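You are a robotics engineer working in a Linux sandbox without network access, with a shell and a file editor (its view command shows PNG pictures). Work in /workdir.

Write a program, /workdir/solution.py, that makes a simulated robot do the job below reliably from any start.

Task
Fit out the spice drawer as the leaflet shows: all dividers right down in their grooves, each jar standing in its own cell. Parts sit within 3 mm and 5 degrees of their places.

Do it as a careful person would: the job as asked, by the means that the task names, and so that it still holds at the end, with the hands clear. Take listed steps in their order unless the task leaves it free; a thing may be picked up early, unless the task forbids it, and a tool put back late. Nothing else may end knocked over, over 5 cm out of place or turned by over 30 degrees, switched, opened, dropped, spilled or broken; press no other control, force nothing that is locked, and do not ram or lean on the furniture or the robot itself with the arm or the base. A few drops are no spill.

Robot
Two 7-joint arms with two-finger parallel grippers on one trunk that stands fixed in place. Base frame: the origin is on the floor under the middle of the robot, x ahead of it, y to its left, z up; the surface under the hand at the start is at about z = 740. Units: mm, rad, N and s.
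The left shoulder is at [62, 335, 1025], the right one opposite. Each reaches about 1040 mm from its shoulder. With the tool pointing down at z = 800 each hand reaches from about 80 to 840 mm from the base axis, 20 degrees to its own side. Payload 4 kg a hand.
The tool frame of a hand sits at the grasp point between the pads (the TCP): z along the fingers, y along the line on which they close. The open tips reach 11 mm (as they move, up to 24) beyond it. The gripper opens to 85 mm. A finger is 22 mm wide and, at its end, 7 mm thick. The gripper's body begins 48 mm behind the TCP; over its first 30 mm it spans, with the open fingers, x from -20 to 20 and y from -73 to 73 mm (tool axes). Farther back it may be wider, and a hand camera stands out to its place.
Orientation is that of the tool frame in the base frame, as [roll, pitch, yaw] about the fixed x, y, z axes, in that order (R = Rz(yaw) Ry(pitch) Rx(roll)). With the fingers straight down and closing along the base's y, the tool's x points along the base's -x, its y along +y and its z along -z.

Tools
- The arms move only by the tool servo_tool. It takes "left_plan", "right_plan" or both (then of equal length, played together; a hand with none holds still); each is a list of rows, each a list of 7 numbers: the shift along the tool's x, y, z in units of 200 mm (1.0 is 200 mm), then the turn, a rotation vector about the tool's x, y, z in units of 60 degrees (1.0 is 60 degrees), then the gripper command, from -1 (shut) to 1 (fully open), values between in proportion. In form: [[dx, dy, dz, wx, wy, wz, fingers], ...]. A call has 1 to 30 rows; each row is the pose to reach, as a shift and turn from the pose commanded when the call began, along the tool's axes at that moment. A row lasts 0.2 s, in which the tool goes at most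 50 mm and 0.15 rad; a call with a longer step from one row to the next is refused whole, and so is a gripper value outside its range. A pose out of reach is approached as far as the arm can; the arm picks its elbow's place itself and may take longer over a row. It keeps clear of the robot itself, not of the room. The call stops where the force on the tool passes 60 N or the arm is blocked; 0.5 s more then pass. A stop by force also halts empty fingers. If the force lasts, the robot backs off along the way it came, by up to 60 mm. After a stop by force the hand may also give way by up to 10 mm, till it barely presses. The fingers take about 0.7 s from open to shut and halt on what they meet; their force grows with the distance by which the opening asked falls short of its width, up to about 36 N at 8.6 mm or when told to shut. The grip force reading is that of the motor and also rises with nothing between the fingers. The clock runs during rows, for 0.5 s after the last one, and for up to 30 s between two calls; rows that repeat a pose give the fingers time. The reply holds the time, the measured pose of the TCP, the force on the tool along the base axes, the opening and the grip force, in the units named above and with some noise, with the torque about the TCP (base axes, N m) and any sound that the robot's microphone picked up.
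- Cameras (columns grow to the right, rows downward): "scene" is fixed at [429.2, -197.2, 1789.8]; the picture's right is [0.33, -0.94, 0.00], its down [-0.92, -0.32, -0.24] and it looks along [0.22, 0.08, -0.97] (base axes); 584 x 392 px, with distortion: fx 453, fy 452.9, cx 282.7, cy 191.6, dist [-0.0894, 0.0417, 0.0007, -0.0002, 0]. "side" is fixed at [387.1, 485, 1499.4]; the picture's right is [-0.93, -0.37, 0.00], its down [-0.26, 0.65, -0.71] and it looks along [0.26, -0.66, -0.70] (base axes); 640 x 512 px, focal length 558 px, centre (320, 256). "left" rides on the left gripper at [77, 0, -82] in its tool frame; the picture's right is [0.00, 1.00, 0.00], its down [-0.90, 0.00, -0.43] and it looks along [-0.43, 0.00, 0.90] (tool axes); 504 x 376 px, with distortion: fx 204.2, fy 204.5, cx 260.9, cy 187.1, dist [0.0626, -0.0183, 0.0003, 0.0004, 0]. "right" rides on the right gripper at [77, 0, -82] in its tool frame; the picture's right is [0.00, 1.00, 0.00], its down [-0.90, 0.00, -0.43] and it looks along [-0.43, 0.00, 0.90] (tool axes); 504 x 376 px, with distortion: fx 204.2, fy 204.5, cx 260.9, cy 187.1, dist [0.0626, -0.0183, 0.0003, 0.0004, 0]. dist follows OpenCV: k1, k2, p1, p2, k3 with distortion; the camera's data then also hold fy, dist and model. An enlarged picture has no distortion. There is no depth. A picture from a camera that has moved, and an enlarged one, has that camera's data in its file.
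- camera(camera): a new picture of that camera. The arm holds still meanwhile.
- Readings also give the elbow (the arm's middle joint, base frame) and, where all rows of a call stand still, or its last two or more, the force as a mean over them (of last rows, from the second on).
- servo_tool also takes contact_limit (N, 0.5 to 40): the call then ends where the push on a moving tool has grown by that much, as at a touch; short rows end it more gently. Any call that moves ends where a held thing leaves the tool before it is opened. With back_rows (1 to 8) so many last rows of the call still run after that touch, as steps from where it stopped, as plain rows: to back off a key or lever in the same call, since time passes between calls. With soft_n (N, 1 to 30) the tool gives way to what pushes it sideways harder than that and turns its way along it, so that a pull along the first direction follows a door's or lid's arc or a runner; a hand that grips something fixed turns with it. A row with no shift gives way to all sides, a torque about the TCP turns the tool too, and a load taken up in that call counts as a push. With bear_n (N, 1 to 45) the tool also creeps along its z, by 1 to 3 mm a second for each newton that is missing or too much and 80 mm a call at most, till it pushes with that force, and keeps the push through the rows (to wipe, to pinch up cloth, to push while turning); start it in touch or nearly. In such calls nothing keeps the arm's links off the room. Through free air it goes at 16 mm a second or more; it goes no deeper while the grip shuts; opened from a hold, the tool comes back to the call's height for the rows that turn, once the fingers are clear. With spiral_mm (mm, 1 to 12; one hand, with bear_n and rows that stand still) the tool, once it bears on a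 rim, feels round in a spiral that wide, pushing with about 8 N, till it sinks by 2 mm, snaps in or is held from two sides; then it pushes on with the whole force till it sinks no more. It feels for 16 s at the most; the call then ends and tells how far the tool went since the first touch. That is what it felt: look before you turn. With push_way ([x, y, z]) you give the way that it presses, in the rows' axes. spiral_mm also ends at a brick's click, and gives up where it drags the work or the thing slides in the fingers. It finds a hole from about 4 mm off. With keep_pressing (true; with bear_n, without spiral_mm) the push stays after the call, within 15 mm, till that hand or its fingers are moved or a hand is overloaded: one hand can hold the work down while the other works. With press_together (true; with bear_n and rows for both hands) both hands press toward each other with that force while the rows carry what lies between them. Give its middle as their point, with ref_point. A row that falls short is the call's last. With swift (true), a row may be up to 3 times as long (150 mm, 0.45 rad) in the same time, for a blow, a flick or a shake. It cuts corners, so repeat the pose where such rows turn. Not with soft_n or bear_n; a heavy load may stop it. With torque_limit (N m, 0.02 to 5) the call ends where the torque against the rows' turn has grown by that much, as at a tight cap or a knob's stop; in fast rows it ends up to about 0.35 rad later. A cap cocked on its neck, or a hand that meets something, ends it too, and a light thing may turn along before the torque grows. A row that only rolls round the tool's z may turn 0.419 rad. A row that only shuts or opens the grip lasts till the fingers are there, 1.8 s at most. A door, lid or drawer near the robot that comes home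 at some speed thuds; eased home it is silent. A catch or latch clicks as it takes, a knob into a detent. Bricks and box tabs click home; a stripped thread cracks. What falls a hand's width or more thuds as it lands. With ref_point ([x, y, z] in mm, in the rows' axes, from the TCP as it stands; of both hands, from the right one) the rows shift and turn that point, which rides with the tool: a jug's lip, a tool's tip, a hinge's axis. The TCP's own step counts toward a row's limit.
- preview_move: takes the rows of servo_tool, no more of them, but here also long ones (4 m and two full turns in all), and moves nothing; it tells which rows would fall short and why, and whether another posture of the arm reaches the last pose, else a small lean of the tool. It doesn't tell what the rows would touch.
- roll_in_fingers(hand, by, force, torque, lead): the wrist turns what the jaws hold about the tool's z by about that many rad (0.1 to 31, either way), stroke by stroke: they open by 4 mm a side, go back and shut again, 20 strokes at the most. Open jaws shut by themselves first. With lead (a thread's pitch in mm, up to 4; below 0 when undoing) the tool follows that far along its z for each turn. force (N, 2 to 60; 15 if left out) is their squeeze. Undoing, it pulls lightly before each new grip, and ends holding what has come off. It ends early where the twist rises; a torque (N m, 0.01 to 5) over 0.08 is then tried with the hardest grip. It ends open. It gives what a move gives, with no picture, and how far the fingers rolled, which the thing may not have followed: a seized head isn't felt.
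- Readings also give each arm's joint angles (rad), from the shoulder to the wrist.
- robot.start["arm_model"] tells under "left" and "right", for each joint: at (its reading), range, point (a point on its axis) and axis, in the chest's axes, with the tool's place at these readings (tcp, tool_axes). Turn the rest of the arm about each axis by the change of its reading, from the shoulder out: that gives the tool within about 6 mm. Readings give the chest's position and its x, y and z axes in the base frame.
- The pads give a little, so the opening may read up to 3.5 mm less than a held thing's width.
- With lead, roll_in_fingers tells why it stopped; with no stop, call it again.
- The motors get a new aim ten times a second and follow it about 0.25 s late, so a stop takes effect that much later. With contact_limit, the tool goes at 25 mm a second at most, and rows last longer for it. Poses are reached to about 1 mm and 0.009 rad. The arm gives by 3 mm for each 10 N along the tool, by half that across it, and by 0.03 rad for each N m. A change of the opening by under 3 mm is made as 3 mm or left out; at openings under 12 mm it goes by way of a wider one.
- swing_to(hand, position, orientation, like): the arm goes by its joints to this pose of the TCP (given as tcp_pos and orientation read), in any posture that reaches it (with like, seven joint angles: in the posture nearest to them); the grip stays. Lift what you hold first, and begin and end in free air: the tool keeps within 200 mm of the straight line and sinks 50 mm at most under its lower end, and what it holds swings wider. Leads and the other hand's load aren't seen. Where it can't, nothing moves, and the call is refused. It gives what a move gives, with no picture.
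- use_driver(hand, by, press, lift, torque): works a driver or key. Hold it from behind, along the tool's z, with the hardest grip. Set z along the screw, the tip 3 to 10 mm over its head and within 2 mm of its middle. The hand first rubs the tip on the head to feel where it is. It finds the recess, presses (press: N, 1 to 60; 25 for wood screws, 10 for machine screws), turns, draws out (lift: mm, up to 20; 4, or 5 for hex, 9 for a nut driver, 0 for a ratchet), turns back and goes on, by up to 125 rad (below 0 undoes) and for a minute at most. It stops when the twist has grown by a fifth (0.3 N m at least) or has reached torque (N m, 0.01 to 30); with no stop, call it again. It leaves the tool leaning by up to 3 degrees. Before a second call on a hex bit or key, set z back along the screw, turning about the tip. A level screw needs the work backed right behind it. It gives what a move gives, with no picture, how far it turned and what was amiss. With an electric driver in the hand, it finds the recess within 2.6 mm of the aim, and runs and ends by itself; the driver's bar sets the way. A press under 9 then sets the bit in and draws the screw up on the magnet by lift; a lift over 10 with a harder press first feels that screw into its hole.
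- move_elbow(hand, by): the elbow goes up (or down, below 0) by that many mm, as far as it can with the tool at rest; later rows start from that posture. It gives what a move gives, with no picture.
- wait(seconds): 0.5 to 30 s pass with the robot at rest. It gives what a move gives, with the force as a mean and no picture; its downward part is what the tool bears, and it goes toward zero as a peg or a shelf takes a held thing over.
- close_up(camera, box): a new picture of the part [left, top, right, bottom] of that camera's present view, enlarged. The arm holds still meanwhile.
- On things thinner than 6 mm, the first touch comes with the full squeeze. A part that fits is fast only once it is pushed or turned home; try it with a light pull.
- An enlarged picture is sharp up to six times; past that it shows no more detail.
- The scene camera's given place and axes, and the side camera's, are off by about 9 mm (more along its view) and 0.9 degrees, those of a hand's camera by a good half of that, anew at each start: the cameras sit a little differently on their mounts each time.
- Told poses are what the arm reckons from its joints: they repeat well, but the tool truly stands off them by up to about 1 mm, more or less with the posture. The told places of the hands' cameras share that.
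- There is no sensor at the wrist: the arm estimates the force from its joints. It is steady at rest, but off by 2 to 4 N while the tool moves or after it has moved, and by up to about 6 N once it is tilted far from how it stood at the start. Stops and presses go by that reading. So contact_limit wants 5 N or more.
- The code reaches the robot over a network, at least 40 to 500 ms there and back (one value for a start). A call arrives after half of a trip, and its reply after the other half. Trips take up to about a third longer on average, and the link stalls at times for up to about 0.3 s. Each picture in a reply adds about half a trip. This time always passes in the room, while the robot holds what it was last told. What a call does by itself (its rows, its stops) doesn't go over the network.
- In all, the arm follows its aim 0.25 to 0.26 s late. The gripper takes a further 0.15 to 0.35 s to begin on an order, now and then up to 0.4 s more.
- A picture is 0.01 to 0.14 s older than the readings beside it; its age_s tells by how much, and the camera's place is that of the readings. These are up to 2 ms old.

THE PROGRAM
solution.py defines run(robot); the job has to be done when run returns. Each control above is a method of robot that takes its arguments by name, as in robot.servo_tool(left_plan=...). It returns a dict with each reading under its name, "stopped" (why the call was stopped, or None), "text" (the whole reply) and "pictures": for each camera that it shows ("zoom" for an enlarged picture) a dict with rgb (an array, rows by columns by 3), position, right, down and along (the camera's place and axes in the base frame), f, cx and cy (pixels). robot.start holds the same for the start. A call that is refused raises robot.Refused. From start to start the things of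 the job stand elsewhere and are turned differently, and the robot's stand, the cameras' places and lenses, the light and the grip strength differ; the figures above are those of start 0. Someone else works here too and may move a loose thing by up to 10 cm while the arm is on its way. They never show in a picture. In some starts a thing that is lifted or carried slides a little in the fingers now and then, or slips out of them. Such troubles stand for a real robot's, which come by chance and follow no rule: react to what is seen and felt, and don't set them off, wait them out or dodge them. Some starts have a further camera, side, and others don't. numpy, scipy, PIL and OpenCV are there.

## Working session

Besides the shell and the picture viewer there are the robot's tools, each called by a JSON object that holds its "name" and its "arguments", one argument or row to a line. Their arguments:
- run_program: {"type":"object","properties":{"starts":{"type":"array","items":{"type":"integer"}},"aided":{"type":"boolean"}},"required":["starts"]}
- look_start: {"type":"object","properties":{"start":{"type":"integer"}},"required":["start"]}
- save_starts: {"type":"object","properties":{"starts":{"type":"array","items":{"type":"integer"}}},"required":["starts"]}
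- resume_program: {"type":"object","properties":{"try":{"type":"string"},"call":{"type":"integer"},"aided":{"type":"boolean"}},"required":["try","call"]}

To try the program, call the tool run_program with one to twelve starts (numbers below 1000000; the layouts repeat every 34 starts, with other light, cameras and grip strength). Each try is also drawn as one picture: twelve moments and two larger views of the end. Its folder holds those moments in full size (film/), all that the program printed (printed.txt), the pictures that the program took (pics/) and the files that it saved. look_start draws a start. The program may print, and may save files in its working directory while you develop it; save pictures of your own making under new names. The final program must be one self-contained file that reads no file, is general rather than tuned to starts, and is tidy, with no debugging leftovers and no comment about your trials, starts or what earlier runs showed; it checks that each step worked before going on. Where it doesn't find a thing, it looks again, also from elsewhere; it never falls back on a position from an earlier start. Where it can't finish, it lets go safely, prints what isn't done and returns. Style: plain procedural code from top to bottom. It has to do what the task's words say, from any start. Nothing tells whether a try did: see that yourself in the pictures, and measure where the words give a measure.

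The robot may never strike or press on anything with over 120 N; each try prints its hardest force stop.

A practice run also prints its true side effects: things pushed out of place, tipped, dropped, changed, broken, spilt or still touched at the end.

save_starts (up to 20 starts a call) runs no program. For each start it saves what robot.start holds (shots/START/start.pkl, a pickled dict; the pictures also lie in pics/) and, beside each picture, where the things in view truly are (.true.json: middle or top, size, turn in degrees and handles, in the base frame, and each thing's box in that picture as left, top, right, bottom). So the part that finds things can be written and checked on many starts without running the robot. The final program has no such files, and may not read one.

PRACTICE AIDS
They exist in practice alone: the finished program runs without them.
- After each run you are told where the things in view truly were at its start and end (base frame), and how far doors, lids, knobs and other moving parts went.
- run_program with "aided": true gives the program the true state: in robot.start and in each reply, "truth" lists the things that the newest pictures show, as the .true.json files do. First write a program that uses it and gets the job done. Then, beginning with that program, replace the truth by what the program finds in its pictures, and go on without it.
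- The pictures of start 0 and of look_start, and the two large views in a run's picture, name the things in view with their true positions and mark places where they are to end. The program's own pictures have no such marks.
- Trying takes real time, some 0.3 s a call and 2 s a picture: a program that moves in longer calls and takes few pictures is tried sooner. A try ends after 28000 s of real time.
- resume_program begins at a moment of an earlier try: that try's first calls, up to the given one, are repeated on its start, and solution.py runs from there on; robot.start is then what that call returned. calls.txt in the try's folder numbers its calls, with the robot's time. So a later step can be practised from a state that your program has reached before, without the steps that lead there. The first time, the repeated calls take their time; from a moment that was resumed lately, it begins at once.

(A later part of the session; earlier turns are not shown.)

```bash
cd /workdir && cat > sh.sh <<'E'
#!/bin/sh
grep -v "^ *$" /workdir/runs/$1/printed.txt | grep -vE "^   (pic|mv)" | sed 's/, /,/g' | cut -c1-${2:-150}
E
chmod +x sh.sh; ./sh.sh 011_start14 | grep -vE "^  drawer|by " | head -75;  ./sh.sh 011_start14 | tail -32
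```

```text
mount left [0.51,-4.5,4.73,0.09,-0.02,-0.44] [737.82,-64.41,752.04,0.05,-0.0,-4.36] 0.29
mount right [-3.34,-0.99,5.4,0.1,-0.07,0.35] [737.82,-65.15,754.23,0.07,-0.01,-4.45] 0.27
  found long [728.3,78.6,808.8,0.7,0.0,-0.6] 0.94 true [-2.3,0.1,1.2] tilt 0
  found long [729.4,165.1,807.7,-0.3,0.1,-0.7] 0.84 true [-2.3,0.0,2.3] tilt 0
  found long [728.9,122.0,807.8,-0.4,0.0,-0.6] 0.82 true [-1.9,0.2,2.2] tilt 0
  found mustard [767.9,230.5,841.8,0.2,-0.0,-0.7] 0.85 true [-2.9,0.3,2.2] tilt 0
  found parsley [691.7,230.9,842.7,0.6,-0.1,1.1] 0.8 true [-2.8,-0.3,1.4] tilt 0
  found chili [844.3,230.4,839.8,-0.1,-0.0,0.2] 0.77 true [-3.3,-0.3,4.2] tilt 0
  found pepper [619.5,232.5,839.3,1.3,-0.1,3.0] 0.74 true [-6.6,-1.1,4.7] tilt 0
  found short [775.4,-451.2,809.7,-0.2,-0.0,-0.1] 0.65 true [-53.4,1.2,0.3] tilt 0
  found short [661.5,-320.0,814.7,-0.1,-0.1,-0.3] 0.63 true [61.5,-0.7,-4.8] tilt 0
  found short [721.3,-384.6,814.7,-0.4,-0.0,11.9] 0.54 true [4.9,20.2,-4.5] tilt 0
  found short [539.9,-433.7,808.0,-0.6,-0.5,83.3] 0.53 true [4.9,-182.4,-0.2] tilt 0
missing []
STAND [-60.0,-20.0]
   !CHANGED spice drawer [689.0,-85.0,800.0] yaw -3.0 tilt 0 [754.0,846.0] from [736.0,-85.0,800.0]
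   !CHANGED spice drawer [686.0,-100.0,800.0] yaw -3.0 tilt 0 [754.0,846.0] from [689.0,-85.0,800.0]
   !CHANGED spice drawer [680.0,-100.0,800.0] yaw -3.0 tilt 0 [754.0,846.0] from [686.0,-100.0,800.0]
  close long [729.0,122.7,809.9,-0.0,0.0,-0.4] 0.9 true [-3.0,-0.7,0.1] tilt 0
== long left cost 24.67 tips [4.0,0.0,-24.0] lean 20
  close long [726.2,122.6,809.0,-0.0,0.1,-0.5] 0.89 true [-0.1,-0.6,1.0] tilt 0
  held long change [-3.0,0.7,-0.4,0.1,0.3,0.1] 0.92 0.95 true [0.5,-0.4,0.6] tilt 0
  held long change [-0.1,-0.1,-0.5,-0.0,0.0,-0.0] 0.88 0.88 true [0.7,-0.9,1.7] tilt 0
  held long change [0.1,-0.3,0.2,0.1,-0.1,-0.0] 0.89 0.89 true [0.4,-0.9,0.7] tilt 0
  mouth [-0.46,-0.38,52.38,-0.06,-0.1,-0.01]
  pressed 1.08
  misfit long [0.2,-0.26,1.1,0.02,0.04,-0.02] 0.91 long
SEATED long 192.3 true [0.1,-0.5,1.9] tilt 0
  close long [728.0,79.3,810.0,-0.1,-0.1,-0.5] 0.9 true [-2.0,-0.3,0.0] tilt 0
== long left cost 30.54 tips [3.0,0.0,-16.0] lean 20
  close long [725.7,79.4,809.2,-0.1,-0.1,-0.5] 0.93 true [0.3,-0.4,0.8] tilt 0
  held long change [-2.3,1.0,-1.1,0.0,0.3,-0.0] 0.93 0.93 true [0.2,-0.5,1.3] tilt 0
  held long change [-0.1,-0.6,1.2,-0.1,-0.4,0.1] 0.91 0.92 true [0.2,-0.2,0.4] tilt 0
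  held long change [-0.0,-0.2,-0.4,0.0,0.6,0.0] 0.89 0.89 true [0.8,-0.4,0.5] tilt 0
  mouth [0.18,0.06,51.85,0.03,0.36,-0.0]
  pressed 1.87
  pressed 1.87
  pressed 1.87
  pressed 1.77
  misfit long [1.0,-0.5,1.33,0.01,-0.0,-0.01] 0.9 long
SEATED long 235.5 true [0.6,-1.2,2.1] tilt 0
  close long [726.6,159.3,809.7,-0.4,0.1,-0.4] 0.8 true [0.5,5.9,0.4] tilt 0
== long left cost 25.63 tips [4.0,0.0,-24.0] lean 20
  close long [726.3,165.2,809.3,0.3,0.1,-0.4] 0.93 true [0.7,-0.3,0.7] tilt 0
SETBACK 247.0 the part has moved
  found long [726.6,166.0,808.9,-0.3,0.0,-0.4] 0.86 true [0.4,-0.8,1.1] tilt 0
  found mustard [766.3,232.2,841.4,0.0,-0.1,-0.1] 0.81 true [-1.4,-1.2,2.6] tilt 0
  found chili [842.5,232.1,841.7,-0.2,-0.1,-1.8] 0.79 true [-1.5,-2.0,2.3] tilt 0
  found parsley [690.6,233.2,840.4,-0.0,-0.0,0.7] 0.72 true [-1.6,-2.1,3.6] tilt 0
  found pepper [609.7,230.3,846.5,-0.5,0.1,-1.8] 0.65 true [3.3,2.2,-2.5] tilt 0
  found short [722.2,-450.4,807.2,-0.2,0.0,-0.4] 0.95 true [-0.2,0.5,2.8] tilt 0
  found short [722.4,-407.3,807.4,-0.0,0.0,-0.4] 0.92 true [-0.4,0.3,2.6] tilt 0
  found short [723.1,-320.8,808.2,-0.1,0.0,-0.4] 0.9 true [-0.1,-0.1,1.8] tilt 0
  found short [722.8,-364.0,807.9,-0.3,0.0,-0.4] 0.85 true [-0.8,0.1,2.1] tilt 0
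  close long [728.1,165.5,807.9,0.0,0.2,-0.5] 0.83 true [-1.0,-0.5,2.1] tilt 0
== long left cost 32.8 tips [-50.0,0.0,-24.0] lean 20
  close long [726.7,165.4,809.3,0.0,0.0,-0.5] 0.87 true [0.4,-0.4,0.7] tilt 0
  held long change [-1.8,0.4,-1.1,0.1,0.2,0.0] 0.93 0.93 true [0.2,-0.2,0.9] tilt 0
  held long change [-0.1,0.2,0.3,0.1,0.0,-0.1] 0.95 0.95 true [0.4,-1.0,0.5] tilt 0
  held long change [-0.0,0.2,-0.0,0.0,-0.1,0.1] 0.92 0.92 true [0.3,-0.8,0.1] tilt 0
  mouth [0.1,0.01,51.79,0.06,0.07,-0.06]
  pressed 1.36
  misfit long [0.89,-0.43,1.23,0.01,0.01,-0.01] 0.88 long
SEATED long 324.4 true [1.5,-1.6,2.2] tilt 0
  close short [721.9,-321.0,809.2,-0.0,-0.1,-0.5] 1.0 true [1.1,0.0,0.8] tilt 0
== short right cost 24.55 tips [31.0,0.0,-24.0] lean 20
  close short [721.7,-321.1,810.2,-0.0,-0.1,-0.5] 1.0 true [1.3,0.1,-0.2] tilt 0
  held short change [0.6,0.2,1.8,-0.2,-0.1,-0.0] 0.96 0.96 true [0.1,0.1,-2.0] tilt 0
  held short change [-1.5,-0.1,-1.2,-0.1,-0.0,-0.1] 0.98 0.98 true [1.9,0.0,-0.5] tilt 0
  held short change [-0.3,0.2,0.1,-0.2,-0.1,-0.1] 0.99 0.99 true [1.6,-0.4,-1.0] tilt 1
  mouth [-0.62,-0.01,51.76,0.04,0.2,0.01]
  pressed 0.67
  misfit short [-0.0,0.29,1.33,-0.0,-0.06,0.05] 0.97 short
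SEATED short 374.0 true [0.9,-0.4,0.1] tilt 0
  close short [722.0,-364.0,809.4,-0.0,-0.1,-0.6] 0.99 true [-0.0,0.1,0.6] tilt 0
  held short change [0.4,0.3,0.9,0.0,0.1,-0.0] 0.95 0.95 true [0.7,-1.0,-1.6] tilt 0
  drawer 0.89 vs last [0.2,-0.3,-0.0,-0.2,-0.1,0.0] vs true [-0.4,-0.4,0.6,-0.2,-0.1,0.0]
  drawer 0.99 vs last [0.6,0.5,-3.6,0.1,0.1,0.1] vs true [0.0,0.4,-3.0,0.1,0.1,0.2]
  held short change [-0.5,-0.1,0.3,-0.0,-0.1,0.0] 0.95 0.95 true [0.9,-0.4,-1.8] tilt 0
  mouth [0.42,-0.24,52.15,0.1,-0.21,0.04]
  pressed 0.93
  drawer 0.96 vs last [0.7,0.1,-0.4,0.2,-0.2,0.1] vs true [0.1,-0.0,0.2,0.2,-0.2,0.1]
  drawer 0.91 vs last [0.2,0.7,-3.3,0.1,0.1,0.1] vs true [0.1,0.4,-3.1,0.1,0.1,0.2]
  misfit short [-0.0,-0.46,0.45,-0.03,0.03,-0.01] 0.96 short
SEATED short 510.8 true [-0.6,-0.2,-0.2] tilt 0
    by mustard [764.3,231.0,841.1,0.1,0.2,-0.6] 0.84 true [0.9,-0.1,2.9] tilt 0
  close chili [842.3,230.4,842.5,0.0,0.3,0.7] 0.84 true [-1.1,-0.4,1.5] tilt 0
== chili left cost 31.45 tips [3.0,0.0,-13.0] lean 25
    by mustard [764.1,231.6,841.2,-0.0,0.3,-1.5] 0.76 true [1.2,-0.5,2.8] tilt 0
  close chili [841.9,230.7,841.4,0.0,0.5,1.6] 0.74 true [-0.6,-0.7,2.6] tilt 0
  drawer 0.99 vs last [0.4,1.1,-2.2,0.3,-0.1,0.1] vs true [0.3,0.8,-2.0,0.3,-0.1,0.2]
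  drawer 0.98 vs last [0.1,-0.7,2.6,0.1,0.1,-0.1] vs true [0.3,-0.3,0.6,0.1,0.1,0.1]
  held chili change [0.5,0.6,0.7,0.2,1.1,-0.2] 0.67 0.68 true [0.2,-0.4,-1.0] tilt 0
  drawer 0.99 vs last [0.5,0.1,0.3,0.4,-0.2,0.0] vs true [0.7,0.5,-1.7,0.4,-0.2,0.2]
  drawer 0.99 vs last [-0.2,-0.5,2.4,0.1,0.1,-0.1] vs true [0.2,-0.5,0.7,0.1,0.1,0.1]
  held chili change [0.3,0.2,-0.2,-0.0,0.0,-0.1] 0.73 0.75 true [-0.6,-1.0,-0.3] tilt 1
  drawer 1.0 vs last [0.1,0.7,0.1,0.4,-0.2,-0.0] vs true [0.5,0.7,-1.7,0.4,-0.2,0.2]
  drawer 0.99 vs last [-0.1,-0.7,2.3,0.1,0.1,-0.1] vs true [0.2,-0.5,0.7,0.1,0.1,0.1]
  held chili change [-1.0,-0.3,-2.8,0.0,-0.7,0.2] 0.79 0.82 true [0.0,-0.0,3.2] tilt 1
  mouth [-1.79,-0.81,40.44,0.12,-0.63,0.51]
  pressed -0.82
  drawer 0.99 vs last [-0.1,0.5,-0.3,0.1,-0.1,-0.0] vs true [0.2,0.7,-2.0,0.1,-0.1,0.2]
  drawer 0.94 vs last [-0.0,-1.0,2.7,0.1,0.1,-0.0] vs true [0.1,-0.5,0.7,0.1,0.1,0.1]
  misfit chili [1.56,0.91,-1.25,-0.31,-0.06,0.01] 0.84 None
SETBACK 557.8 the chili part does not sit in its place
TROUBLE the chili part does not sit in its place
[]
```

View /workdir/runs/011_start14/film.png

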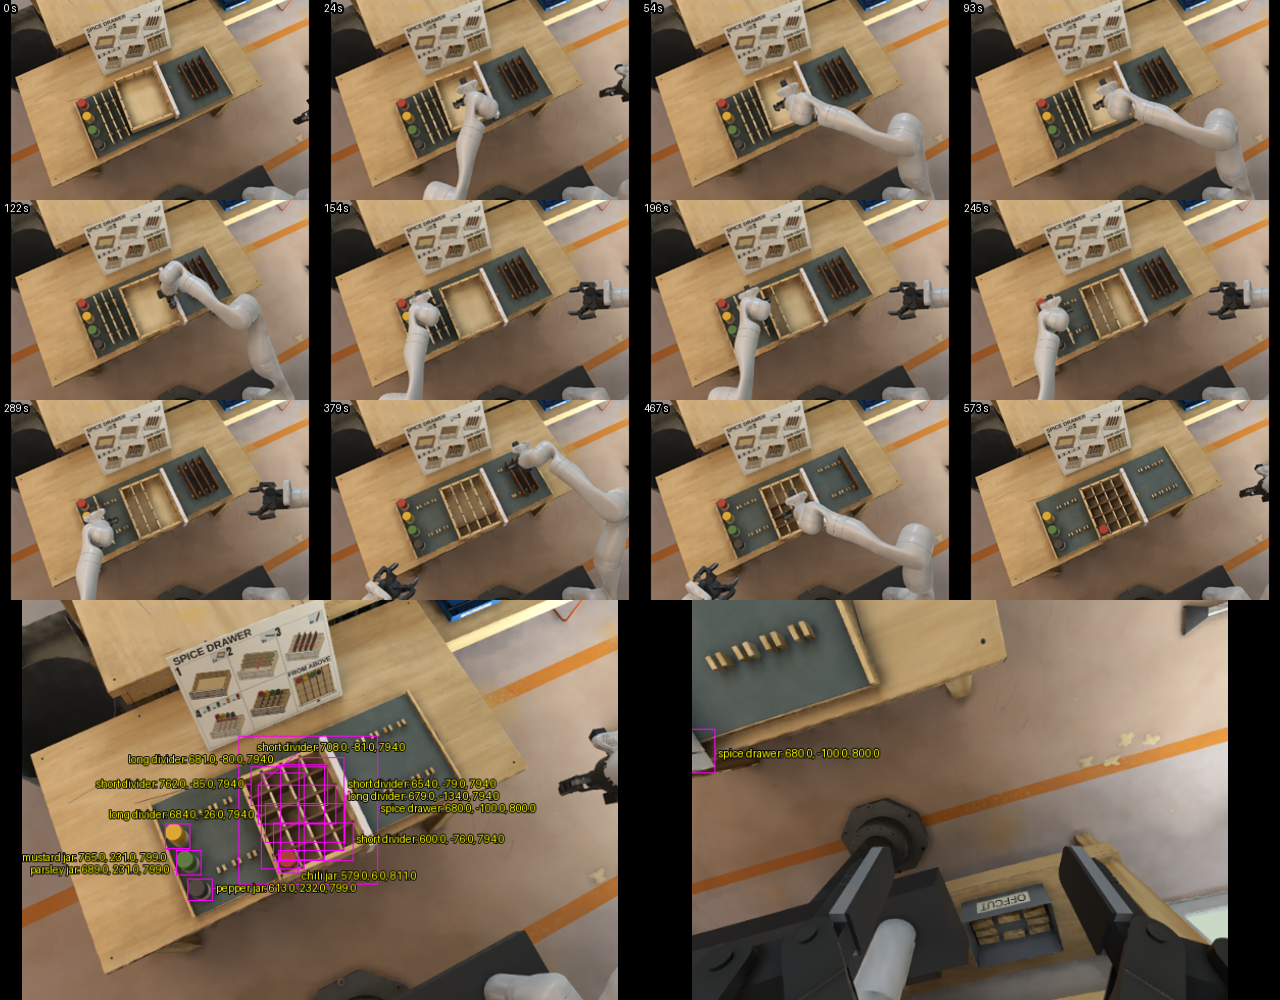

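```bash
cd /workdir && wc -l src/*.py dev/*.py && cat mk.sh sh.sh && cat src/a_head.py src/b_see.py
```

```text
  288 src/a_head.py
  212 src/b_see.py
  123 src/c_move.py
  236 src/d_find.py
  102 src/e_plan.py
  206 src/g_job.py
  148 dev/aided1.py
   66 dev/base0.py
   53 dev/dbg.py
   17 dev/lib.py
    9 dev/logv.py
   12 dev/mont.py
   34 dev/run2.py
   17 dev/t_clear.py
   33 dev/t_col.py
   10 dev/t_drawer.py
   17 dev/t_plan.py
    8 dev/truth.py
   45 dev/v0.py
 1636 total
#!/bin/sh
cd /workdir && cat src/*.py dev/dbg.py ${1:+dev/$1} > solution.py && python3 -c "import solution" && wc -l solution.py
#!/bin/sh
grep -v "^ *$" /workdir/runs/$1/printed.txt | grep -vE "^   (pic|mv)" | sed 's/, /,/g' | cut -c1-${2:-150}
"""Fits out the spice drawer: three long dividers, four short ones, then the four jars.

Poses are 4x4 matrices in the base frame (mm, rad). The drawer's frame lies on the mat under the
middle of its inside, x to the right as seen from its front, y to its back. The frame of a divider
or jar lies in the middle of its top, with x along the divider.
"""
from functools import lru_cache
from itertools import product

import cv2
import numpy as np
from scipy.ndimage import gaussian_filter1d
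from scipy.optimize import least_squares
from scipy.spatial.transform import Rotation

# The kit.
MAT_Z = 754.0
PITCH = 54.0
HALF_U, HALF_V, WALL, WALL_TOP, FLOOR = 132.0, 105.0, 12.0, 76.0, 12.0
GROOVE, MOUTH = 6.8, 10.8
PANEL_HALF, PANEL_BACK, PANEL_FRONT, PANEL_TOP = 157.0, -117.0, -136.0, 92.0
LENGTH = {"long": 270.0, "short": 216.0}
SLOTS = {"long": (-81.0, -27.0, 27.0, 81.0), "short": (-54.0, 0.0, 54.0)}
THICK, DIVIDER_HEIGHT = 6.0, 56.0
JARS = ("chili", "mustard", "parsley", "pepper")
KINDS = (*LENGTH, *JARS)
JAR_RADIUS, JAR_HEIGHT = 22.0, 90.0
ENTRY = WALL_TOP - FLOOR  # a part is this far above its seat as it enters the drawer
COLOURS = {"long": (222, 197, 158), "short": (130, 88, 68), "chili": (182, 68, 54), "mustard": (222, 166, 50),
           "parsley": (90, 119, 63), "pepper": (76, 71, 65)}

# The robot.
HANDS = ("left", "right")
SIDE, OTHER = {"left": 1, "right": -1}, {"left": "right", "right": "left"}
SHOULDER = {"left": np.array([62.0, 335.0, 1025.0]), "right": np.array([62.0, -335.0, 1025.0])}
WRIST_TO_TCP, WRIST_REACH, MAX_HEADING = 309.5, 714.0, 1.95
OPEN, PICK_PLAY = 85.0, 11.0  # the jaws go down over a part this much wider than it is
PUSH_GAP = 7.0
CLEAR_Z = MAT_Z + FLOOR + JAR_HEIGHT + 12  # whatever is carried passes above this height


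class Setback(Exception):
    """A step has not worked."""


# ---------------------------------------------------------------- geometry

def nudge(six):
    """The pose, or stack of poses, for a shift and a rotation vector."""
    six = np.array(six, float)
    pose = np.tile(np.eye(4), (*six.shape[:-1], 1, 1))
    turn = Rotation.from_rotvec(six[..., 3:].reshape(-1, 3)).as_matrix()
    pose[..., :3, :3], pose[..., :3, 3] = turn.reshape(*six.shape[:-1], 3, 3), six[..., :3]
    return pose


def frame(position=(0, 0, 0), turn=(0, 0, 0)):
    return nudge([*position, *turn])


def upright(x, y, z, yaw=0.0):
    return frame((x, y, z), (0, 0, yaw))


def grid(*values):
    """The poses for all combinations of these values of the six freedoms."""
    return nudge(np.stack(np.meshgrid(*values), -1).reshape(-1, 6))


def spread(limit, step):
    return step * np.arange(-int(limit / step), int(limit / step) + 1)


def inverse(pose):
    return np.linalg.inv(pose)


def apply(pose, points):
    return np.asarray(points, float) @ pose[:3, :3].T + pose[:3, 3]


def turn_of(pose):
    return Rotation.from_matrix(pose[:3, :3]).as_rotvec()


def yaw_of(pose):
    return np.arctan2(pose[..., 1, 0], pose[..., 0, 0])


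def wrap(angle, period=2 * np.pi):
    return (angle + period / 2) % period - period / 2


def raised(pose, by):
    return frame((0, 0, by)) @ pose


def at_height(pose, z):
    return raised(pose, z - pose[2, 3])


def gap_between(a, b):
    """Distance and angle between two poses."""
    return np.linalg.norm(a[:3, 3] - b[:3, 3]), np.linalg.norm(turn_of(inverse(a) @ b))


def hand_pose(position, heading, lean, cant=0.0):
    """Fingers down, the camera on the side of `heading`, the wrist leaning away from that side and canted."""
    pose = frame(position)
    pose[:3, :3] = Rotation.from_euler("xyz", (np.pi + cant, -lean, heading)).as_matrix()
    return pose


def angles_of(pose):
    """Heading, lean and cant of a hand."""
    return np.array([yaw_of(pose), np.arcsin(np.clip(pose[2, 0], -1, 1)), np.arctan2(-pose[2, 1], -pose[2, 2])])


# ---------------------------------------------------------------- shapes

def height_of(kind):
    return JAR_HEIGHT if kind in JARS else DIVIDER_HEIGHT


def width_across(kind):
    return 2 * JAR_RADIUS if kind in JARS else THICK


def middle_of(kind, pose):
    return pose[..., :3, 3] - height_of(kind) / 2 * pose[..., :3, 2]


def places_of(kind):
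    """Where the leaflet puts parts of this kind, in the drawer's frame."""
    top = FLOOR + height_of(kind)
    if kind == "long":
        return [upright(0, PITCH * k, top) for k in (1, 0, -1)]
    if kind == "short":
        return [upright(PITCH * k, 0, top, np.pi / 2) for k in (-1.5, -0.5, 0.5, 1.5)]
    return [upright(PITCH * (JARS.index(kind) - 2), 1.5 * PITCH, top)]


def box(pose, low, high):
    return pose, np.array(low, float), np.array(high, float)


def drawer_boxes(pose):
    u, v = HALF_U + WALL, HALF_V + WALL
    return [box(pose, (HALF_U, -v, 0), (u, v, WALL_TOP)), box(pose, (-u, -v, 0), (-HALF_U, v, WALL_TOP)),
            box(pose, (-u, HALF_V, 0), (u, v, WALL_TOP)), box(pose, (-u, -v, 0), (u, -HALF_V, WALL_TOP)),
            box(pose, (-PANEL_HALF, PANEL_FRONT, 0), (PANEL_HALF, PANEL_BACK, PANEL_TOP))]


def part_box(kind, pose):
    x, y = (JAR_RADIUS, JAR_RADIUS) if kind in JARS else (LENGTH[kind] / 2, THICK / 2)
    return box(pose, (-x, -y, -height_of(kind)), (x, y, 0))


def tip_depth(opening):
    """How far the finger tips reach beyond the TCP."""
    return np.sqrt(57.15 ** 2 - (opening / 2 - 5.7) ** 2) - 32.8


def gripper_boxes(pose, opening):
    tip, y = tip_depth(opening), opening / 2
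    boxes = [box(pose, (-21, -74, -130), (21, 74, -50)), box(pose, (-42, -42, -340), (42, 42, -80))]
    for side in (-1, 1):
        for x, inner, outer, back, front in ((12.5, y - 1, y + 14, tip - 40, tip + 2),
                                             (21, min(y - 3, 8), y + 42, -60, tip - 37)):
            low, high = sorted((side * inner, side * outer))
            boxes.append(box(pose, (-x, low, back), (x, high, front)))
    return boxes


@lru_cache
def gripper_points(opening):
    """Points on the outline of the gripper and its camera, in the tool frame."""
    tip, y = tip_depth(opening), opening / 2
    rings = np.array([(11, y, tip), (11, y + 7, tip), (10, y + 13, tip - 7), (10, y + 13, tip - 22),
                      (12, y + 14, tip - 37), (14, y + 29, tip - 45), (14, y + 32, tip - 51),
                      (14, 0.6 * y + 45, -50), (14, 0.2 * y + 62, -64), (38, 38, -85), (42, 42, -130)])
    rings = [*rings, *(rings[1:] + rings[:-1]) / 2, (20, y + 12, tip - 42), (20, 30, -50)]
    points = [(a * x, b * y, z) for x, y, z in rings for a in (-1, 0, 1) for b in (-1, 1)]
    return np.array(points + list(product((-60, 65, 98), (-18, 18), [-72])))


def clearance(points, parts, drawer=None):
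    """Smallest distance from the points to the mat, the parts, given as (kind, pose), and the drawer."""
    solids = [(*part_box(kind, pose), kind in JARS) for kind, pose in parts]
    solids += [(*wall, False) for wall in ([] if drawer is None else drawer_boxes(drawer))]
    if not solids:
        return points[:, 2].min() - MAT_Z
    poses, low, high, is_round = map(np.array, zip(*solids))
    local = (points - poses[:, None, :3, 3]) @ poses[:, :3, :3]
    gaps = np.maximum(low[:, None] - local, local - high[:, None])
    gaps[is_round, :, 0] = np.linalg.norm(local[is_round, :, :2], axis=2) - JAR_RADIUS
    gaps[is_round, :, 1] = -JAR_RADIUS
    gaps = np.linalg.norm(np.maximum(gaps, 0), axis=2) + np.minimum(gaps.max(2), 0)
    return min(gaps.min(), points[:, 2].min() - MAT_Z)


def line(start, end, faces=((0, 0, 1), (0, 0, 1)), bright=(0, 0, 0), spacing=5.0):
    """Samples of a straight edge: rows of point, direction, way to the brighter side, and the two faces' normals."""
    start, end = np.array(start, float), np.array(end, float)
    length = np.linalg.norm(end - start)
    count = max(1, round(length / spacing))
    return [(start + (end - start) * (k + 0.5) / count, (end - start) / length, bright, *faces)
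            for k in range(count)]


def moved_edges(pose, edges):
    edges = edges @ pose[:3, :3].T
    edges[:, 0] += pose[:3, 3]
    return edges


def divider_edges(kind):
    """All edges of a divider and of its slots."""
    half, rows, (x, y, z) = LENGTH[kind] / 2, [], np.eye(3)
    slots_up = 1 if kind == "long" else -1
    for up in (1, -1):
        level = (up - 1) * DIVIDER_HEIGHT / 2 * z
        mouths = [slot + side * MOUTH / 2 for slot in SLOTS[kind] for side in (-1, 1) if up == slots_up]
        ends = sorted([-half, half] + mouths)
        for start, end in zip(ends[::2], ends[1::2]):
            for side, at in ((-1, start), (1, end)):
                rim = level + side * THICK / 2 * y
                rows += line(rim + (start + 2) * x, rim + (end - 2) * x, (up * z, side * y), spacing=7)
                rows += line(level + at * x - y, level + at * x + y, (up * z, up * z), spacing=0.7)
    for face, side in product((-1, 1), (-1, 1)):
        middle = face * THICK / 2 * y - DIVIDER_HEIGHT / 2 * z
        corner = middle + side * half * x
        rows += line(corner - 25 * z, corner + 25 * z, (face * y, side * x), spacing=4)
        for slot in SLOTS[kind]:
            flank = middle + (slot + side * GROOVE / 2) * x
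            rows += line(flank + slots_up * 4 * z, flank + slots_up * 24 * z, (face * y, face * y), spacing=7)
    return np.array(rows, float)


def jar_edges():
    """Both rims of a jar and its flanks, as they show to a camera on the side of its x."""
    rows, z = [], np.array([0, 0, 1.0])
    for angle in np.radians(np.arange(0, 360, 8)):
        out = np.array([np.cos(angle), np.sin(angle), 0])
        rows += [(JAR_RADIUS * out + (up - 1) * JAR_HEIGHT / 2 * z, np.cross(z, out), 0 * z, up * z, out)
                 for up in (1, -1)]
    for side in (-1, 1):
        out = np.array([0.17, side * 0.985, 0])
        rows += line(JAR_RADIUS * out - 3 * z, JAR_RADIUS * out - (JAR_HEIGHT - 3) * z, (out, out), spacing=4)
    return np.array(rows, float)


@lru_cache
def part_edges(kind):
    return jar_edges() if kind in JARS else divider_edges(kind)


def drawer_edges(fitted):
    """Rims, front panel and empty grooves of the drawer, and the tops of the dividers that are fitted in it."""
    rows, taken = [], [place[:2, 3] for kind, place in fitted if kind not in JARS]
    for across, along, half, cells in ((0, 1, HALF_U, 4), (1, 0, HALF_V, 5)):
        out, side_way, up = np.eye(3)[[across, along, 2]]
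        for side in (-1, 1):
            face, end = side * half * out, (cells * PITCH / 2 - 4) * side_way
            if across == 0 or side == 1:
                rim = face + side * WALL * out + WALL_TOP * up
                rows += line(rim - end, rim + end, bright=-side * out)
            for k in np.arange(cells) - (cells - 1) / 2:
                middle = face + k * PITCH * side_way + WALL_TOP * up
                rows += line(middle - 19 * side_way, middle + 19 * side_way, bright=side * out)
            for k in np.arange(cells - 1) - (cells - 2) / 2:
                empty = all(np.linalg.norm(k * PITCH * side_way[:2] - xy) > 1 for xy in taken)
                for flank in (-1, 1) if empty else ():
                    foot = face + (k * PITCH + flank * GROOVE / 2) * side_way
                    rows += line(foot + 25 * up, foot + (WALL_TOP - 7) * up, [-side * out] * 2, flank * side_way)
    rows += line((-150, PANEL_BACK, PANEL_TOP), (150, PANEL_BACK, PANEL_TOP), bright=(0, -1, 0), spacing=7)
    rows += line((-150, PANEL_FRONT, PANEL_TOP), (150, PANEL_FRONT, PANEL_TOP), spacing=7)
    for side in (-1, 1):
        rows += line((side * PANEL_HALF, PANEL_FRONT + 3, PANEL_TOP), (side * PANEL_HALF, PANEL_BACK - 3, PANEL_TOP),
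                     bright=(-side, 0, 0), spacing=3)
    edges = [np.array(rows, float)]
    for kind, place in fitted:
        if kind not in JARS:
            top = divider_edges(kind)
            top = top[(top[:, 0, 2] == 0) & (top[:, 1, 0] == 1)][::3]
            top[:, 2] = -top[:, 4] * (kind == "long")
            edges.append(moved_edges(place, top))
    return np.concatenate(edges)


# ---------------------------------------------------------------- pictures

def make_view(picture, mount=np.eye(4), hands=()):
    """An undistorted picture with its camera's pose as told and as corrected; `hands` are boxes that hide things."""
    left, _, right = np.linalg.svd(np.array([picture["right"], picture["down"], picture["along"]]).T)
    told = frame(picture["position"])
    told[:3, :3] = left @ right
    image, size = picture["rgb"].astype(np.float32), picture["rgb"].shape[1::-1]
    f, centre = np.array([picture["f"], picture.get("fy", picture["f"])]), np.array([picture["cx"], picture["cy"]]) - 0.5
    inside = np.pad(np.ones((size[1] - 8, size[0] - 8), np.uint8), 4)
    if picture.get("dist") is not None:
        lens = np.array([[f[0], 0, centre[0]], [0, f[1], centre[1]], [0, 0, 1]])
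        maps = cv2.initUndistortRectifyMap(lens, np.array(picture["dist"], float), None, lens, size, cv2.CV_32FC1)
        image = cv2.remap(image, *maps, cv2.INTER_CUBIC, borderMode=cv2.BORDER_REPLICATE)
        inside &= cv2.remap(inside, *maps, cv2.INTER_NEAREST)
    return {"told": told, "pose": told @ mount, "image": image, "inside": inside > 0, "f": f, "centre": centre,
            "hands": list(hands)}


def project(view, points):
    """Pixels of base-frame points; those that are not in front of the camera land far outside."""
    local = (points - view["pose"][:3, 3]) @ view["pose"][:3, :3]
    pixels = local[..., :2] / np.maximum(local[..., 2:], 1e-3) * view["f"] + view["centre"]
    return np.where(local[..., 2:] > 10, np.clip(pixels, -9999, 9999), -9999)


def pixel_index(view, pixels):
    rows, columns = view["inside"].shape
    return (np.clip(pixels[..., 1] + 0.5, 0, rows - 1).astype(int),
            np.clip(pixels[..., 0] + 0.5, 0, columns - 1).astype(int))


def colours_at(view, pixels):
    flat = pixels.reshape(len(pixels), -1, 2).astype(np.float32)
    colours = cv2.remap(view["image"], flat, None, cv2.INTER_LINEAR, borderMode=cv2.BORDER_REPLICATE)
    return colours.reshape(*pixels.shape[:-1], 3)


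def in_sight(view, points, boxes=()):
    """Which points lie inside the picture with neither a hand nor one of the boxes before them."""
    seen = view["inside"][pixel_index(view, project(view, points))]
    for pose, low, high in [*boxes, *view["hands"]]:
        to_box = inverse(pose)
        start = apply(to_box, points)
        way = apply(to_box, view["pose"][:3, 3]) - start + 1e-9
        first, second = (low + 0.3 - start) / way, (high - 0.3 - start) / way
        enter, leave = np.minimum(first, second).max(1), np.maximum(first, second).min(1)
        seen &= (leave <= np.maximum(enter, 0)) | (enter >= 1)
    return seen


def model_of(kind):
    return {"edges": part_edges(kind), "round": kind in JARS, "boxes": []}


def drawer_model(fitted):
    return {"edges": drawer_edges(fitted), "round": False,
            "boxes": drawer_boxes(np.eye(4)) + [part_box(kind, place) for kind, place in fitted]}


def facing(view, model, poses):
    """The camera's place in a model's frame, the spin that turns a round model to it, and which edges face it."""
    eye = ((view["pose"][:3, 3] - poses[:, :3, 3])[:, None] @ poses[:, :3, :3])[:, 0]
    spin = np.tile(np.eye(4), (len(poses), 1, 1))
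    if model["round"]:
        away = np.hypot(eye[:, 0], eye[:, 1]) + 1e-9
        spin[:, 0, 0], spin[:, 1, 0] = eye[:, :2].T / away
        spin[:, 1, 1], spin[:, 0, 1] = spin[:, 0, 0], -spin[:, 1, 0]
        eye = np.stack([away, 0 * away, eye[:, 2]], 1)
    point, _, _, one, other = model["edges"].transpose(1, 0, 2)
    return spin, (eye @ one.T > (point * one).sum(1)) | (eye @ other.T > (point * other).sum(1))


def edge_distances(view):
    """For each of eight directions, every pixel's distance from the nearest edge of that direction."""
    if "distances" not in view:
        smooth = cv2.GaussianBlur(40 * np.log(np.maximum(view["image"], 0) + 25), (0, 0), 0.9)
        dx, dy = cv2.Sobel(smooth, -1, 1, 0), cv2.Sobel(smooth, -1, 0, 1)
        strongest = np.hypot(dx, dy).argmax(2)[..., None]
        dx, dy = (np.take_along_axis(d, strongest, 2)[..., 0] for d in (dx, dy))
        edges = cv2.Canny((16 * dx).astype(np.int16), (16 * dy).astype(np.int16), 70, 130, L2gradient=True) > 0
        angle = np.arctan2(dx, -dy)
        masks = [edges & (np.abs(wrap(angle - k * np.pi / 8, np.pi)) < 0.33) for k in range(8)]
        view["distances"] = np.array([cv2.distanceTransform((~mask).astype(np.uint8), cv2.DIST_L2, 3)
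                                      for mask in masks])
    return view["distances"]


def score_poses(views, model, poses, tolerance):
    """For each pose, by how much better than chance the pictures have edges within `tolerance` mm of the model's."""
    total, count = np.zeros(len(poses)), np.zeros(len(poses))
    point, direction = model["edges"][:, :2].transpose(1, 2, 0).astype(np.float32)
    for view in views:
        to_camera = inverse(view["pose"])
        reach = max(1.5, tolerance * view["f"][0] / max(np.median(apply(to_camera, poses[:, :3, 3])[:, 2]), 80))
        near = np.clip(1 - edge_distances(view) / reach, 0, 1)
        near = np.array([layer - 0.7 * cv2.blur(layer, (int(4 * reach + 9),) * 2) for layer in near])
        for first in range(0, len(poses), 4000):
            some = slice(first, first + 4000)
            spin, seen = facing(view, model, poses[some])
            local = (to_camera @ poses[some] @ spin).astype(np.float32)
            where, way = local[:, :3, :3] @ point + local[:, :3, 3:], local[:, :3, :3] @ direction
            ray = where[:, :2] / np.maximum(where[:, 2:], 1)
            way = way[:, :2] - ray * way[:, 2:]
            layer = np.rint(np.arctan2(way[:, 1], way[:, 0]) * (8 / np.pi)).astype(int) % 8
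            row, column = pixel_index(view, ray.transpose(0, 2, 1) * view["f"] + view["centre"])
            inside = view["inside"][row, column]
            total[some] += (near[layer, row, column] * (seen & inside)).sum(1)
            count[some] += (seen & inside).sum(1) + 0.5 * (seen & ~inside).sum(1)
    return total / (count + 1)


def thinned(model, samples):
    return {**model, "edges": model["edges"][np.linspace(0, len(model["edges"]) - 1, samples).astype(int)]}


def search(views, model, poses, wander, tolerance, keep=12):
    """The best matches among the poses, each of another place, and each improved by steps of up to `wander`."""
    scores, chosen = score_poses(views, thinned(model, 90), poses, tolerance), []
    order = np.argsort(-scores)[:20000]
    marks = poses[order, :3] @ np.array([[0, 0, 0, 1], [0, 0, -50, 1], [0 if model["round"] else 80, 0, 0, 1]]).T
    left = np.ones(len(order), bool)
    while left.any() and len(chosen) < keep:
        chosen.append(order[left.argmax()])
        left &= np.linalg.norm(marks - marks[left.argmax()], axis=1).max(1) > 1.5 * tolerance
    poses, dice = poses[chosen], np.random.default_rng(0)
    for scale in (0.7, 0.5, 0.5, 0.35, 0.25, 0.2, 0.12, 0.08):
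        steps = dice.normal(size=(40, 6)) * wander * scale * (dice.random((40, 6)) < 0.6)
        tried = poses[:, None] @ nudge(np.r_[np.zeros((1, 6)), steps])
        scores = score_poses(views, model, tried.reshape(-1, 4, 4), tolerance * max(scale, 0.25))
        scores = scores.reshape(len(poses), -1)
        poses = tried[np.arange(len(poses)), scores.argmax(1)]
    return poses[np.argsort(-scores.max(1))]


def match_edges(view, pose, model, boxes, reach):
    """Looks up to `reach` pixels across each visible edge sample for a step in colour.

    Returns the samples' points, the steps' pixels, the search directions, and which steps were found.
    """
    spin, seen = facing(view, model, pose[None])
    edges = moved_edges(spin[0], model["edges"][seen[0]])
    boxes = [*boxes, *((pose @ place, low, high) for place, low, high in model["boxes"])]
    edges = edges[in_sight(view, apply(pose, edges[:, 0]), boxes)]
    if not len(edges):
        return np.zeros((0, 3)), np.zeros((0, 2)), np.zeros((0, 2)), np.zeros(0, bool)
    point, direction, bright = moved_edges(pose, edges).transpose(1, 0, 2)[:3]
    pixel = project(view, point)
    along = project(view, point + direction) - pixel
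    along /= np.linalg.norm(along, axis=1, keepdims=True) + 1e-9
    across = np.stack([-along[:, 1], along[:, 0]], 1)
    steps = np.arange(-reach - 2, reach + 2.01, 0.25)
    strips = (pixel[:, None, None] + steps[:, None, None] * across[:, None, None]
              + np.arange(-1.5, 2)[:, None] * along[:, None, None])
    slope = 4 * gaussian_filter1d(colours_at(view, strips).mean(2), 2.5, axis=1, order=1)
    sign = np.sign(((project(view, point + bright) - pixel) * across).sum(1))[:, None]
    strength = np.where(sign == 0, np.linalg.norm(slope, axis=2), np.maximum(sign * slope.sum(2), 0) / 1.7)
    peak = (strength >= np.roll(strength, 1, 1)) & (strength > np.roll(strength, -1, 1)) & (np.abs(steps) <= reach)
    merit = peak * (strength > 2.5) * np.sqrt(strength) * np.exp(-(steps / reach) ** 2)
    best, row = np.clip(merit.argmax(1), 1, len(steps) - 2), np.arange(len(edges))
    before, top, after = (strength[row, best + k] for k in (-1, 0, 1))
    shift = steps[best] + 0.125 * (before - after) / np.minimum(before - 2 * top + after, -1e-6)
    return edges[:, 0], pixel + np.clip(shift, -reach, reach)[:, None] * across, across, merit.max(1) > 0


def edge_misses(view, pose, matches):
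    points, pixels, across, found = matches
    return ((project(view, apply(pose, points[found])) - pixels[found]) * across[found]).sum(1)


def fit_pose(views, model, guess, slack, boxes=(), reaches=(4, 3, 2, 2)):
    """Moves a model from `guess` onto the pictures' edges; `slack` is how far each of its six freedoms may be off.

    Returns the pose and the share of the visible edge samples that then agree.
    """
    slack, change = np.array(slack, float), np.zeros(6)

    def misses(x):
        pose = guess @ nudge(x * slack)
        return np.concatenate([edge_misses(view, pose, found) for view, found in zip(views, matches)])

    for reach in reaches:
        matches = [match_edges(view, guess @ nudge(change * slack), model, boxes, reach) for view in views]
        if sum(found[3].sum() for found in matches) < 15:
            return guess, 0.0
        for _ in range(3):
            miss = misses(change)
            slope = np.stack([(misses(change + 0.01 * axis) - miss) / 0.01 for axis in np.eye(6)], 1)
            weight = 4 * min(1, 100 / len(miss)) / (1 + (3 * miss / reach) ** 2)
            change -= np.linalg.solve(slope.T * weight @ slope + np.eye(6), slope.T * weight @ miss + change)
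    agreeing = (np.abs(misses(change)) < 0.9).sum()
    return guess @ nudge(change * slack), agreeing / sum(len(found[3]) for found in matches)


def best_fit(views, model, poses, slack, boxes=()):
    return max((fit_pose(views, model, pose, slack, boxes) for pose in poses), key=lambda fit: fit[1])


def solve_mount(views, poses, model, drawer):
    """The camera's offset on its mount, and the drawer's pose, that suit its poses in all views together."""
    slack = np.array([6, 6, 6, 0.012, 0.012, 0.012, 50, 50, 1.0, 0.002, 0.002, 0.3])
    matches = [match_edges(view, pose, model, (), 2) for view, pose in zip(views, poses)]

    def misses(x):
        mount, pose = nudge((x * slack)[:6]), drawer @ nudge((x * slack)[6:])
        return np.concatenate([edge_misses({**view, "pose": view["told"] @ mount}, pose, found)
                               for view, found in zip(views, matches)] + [3 * x])

    x = least_squares(misses, np.zeros(12), loss="soft_l1", f_scale=1.0).x
    return nudge((x * slack)[:6]), drawer @ nudge((x * slack)[6:]), np.percentile(np.abs(misses(x)), 85)
```

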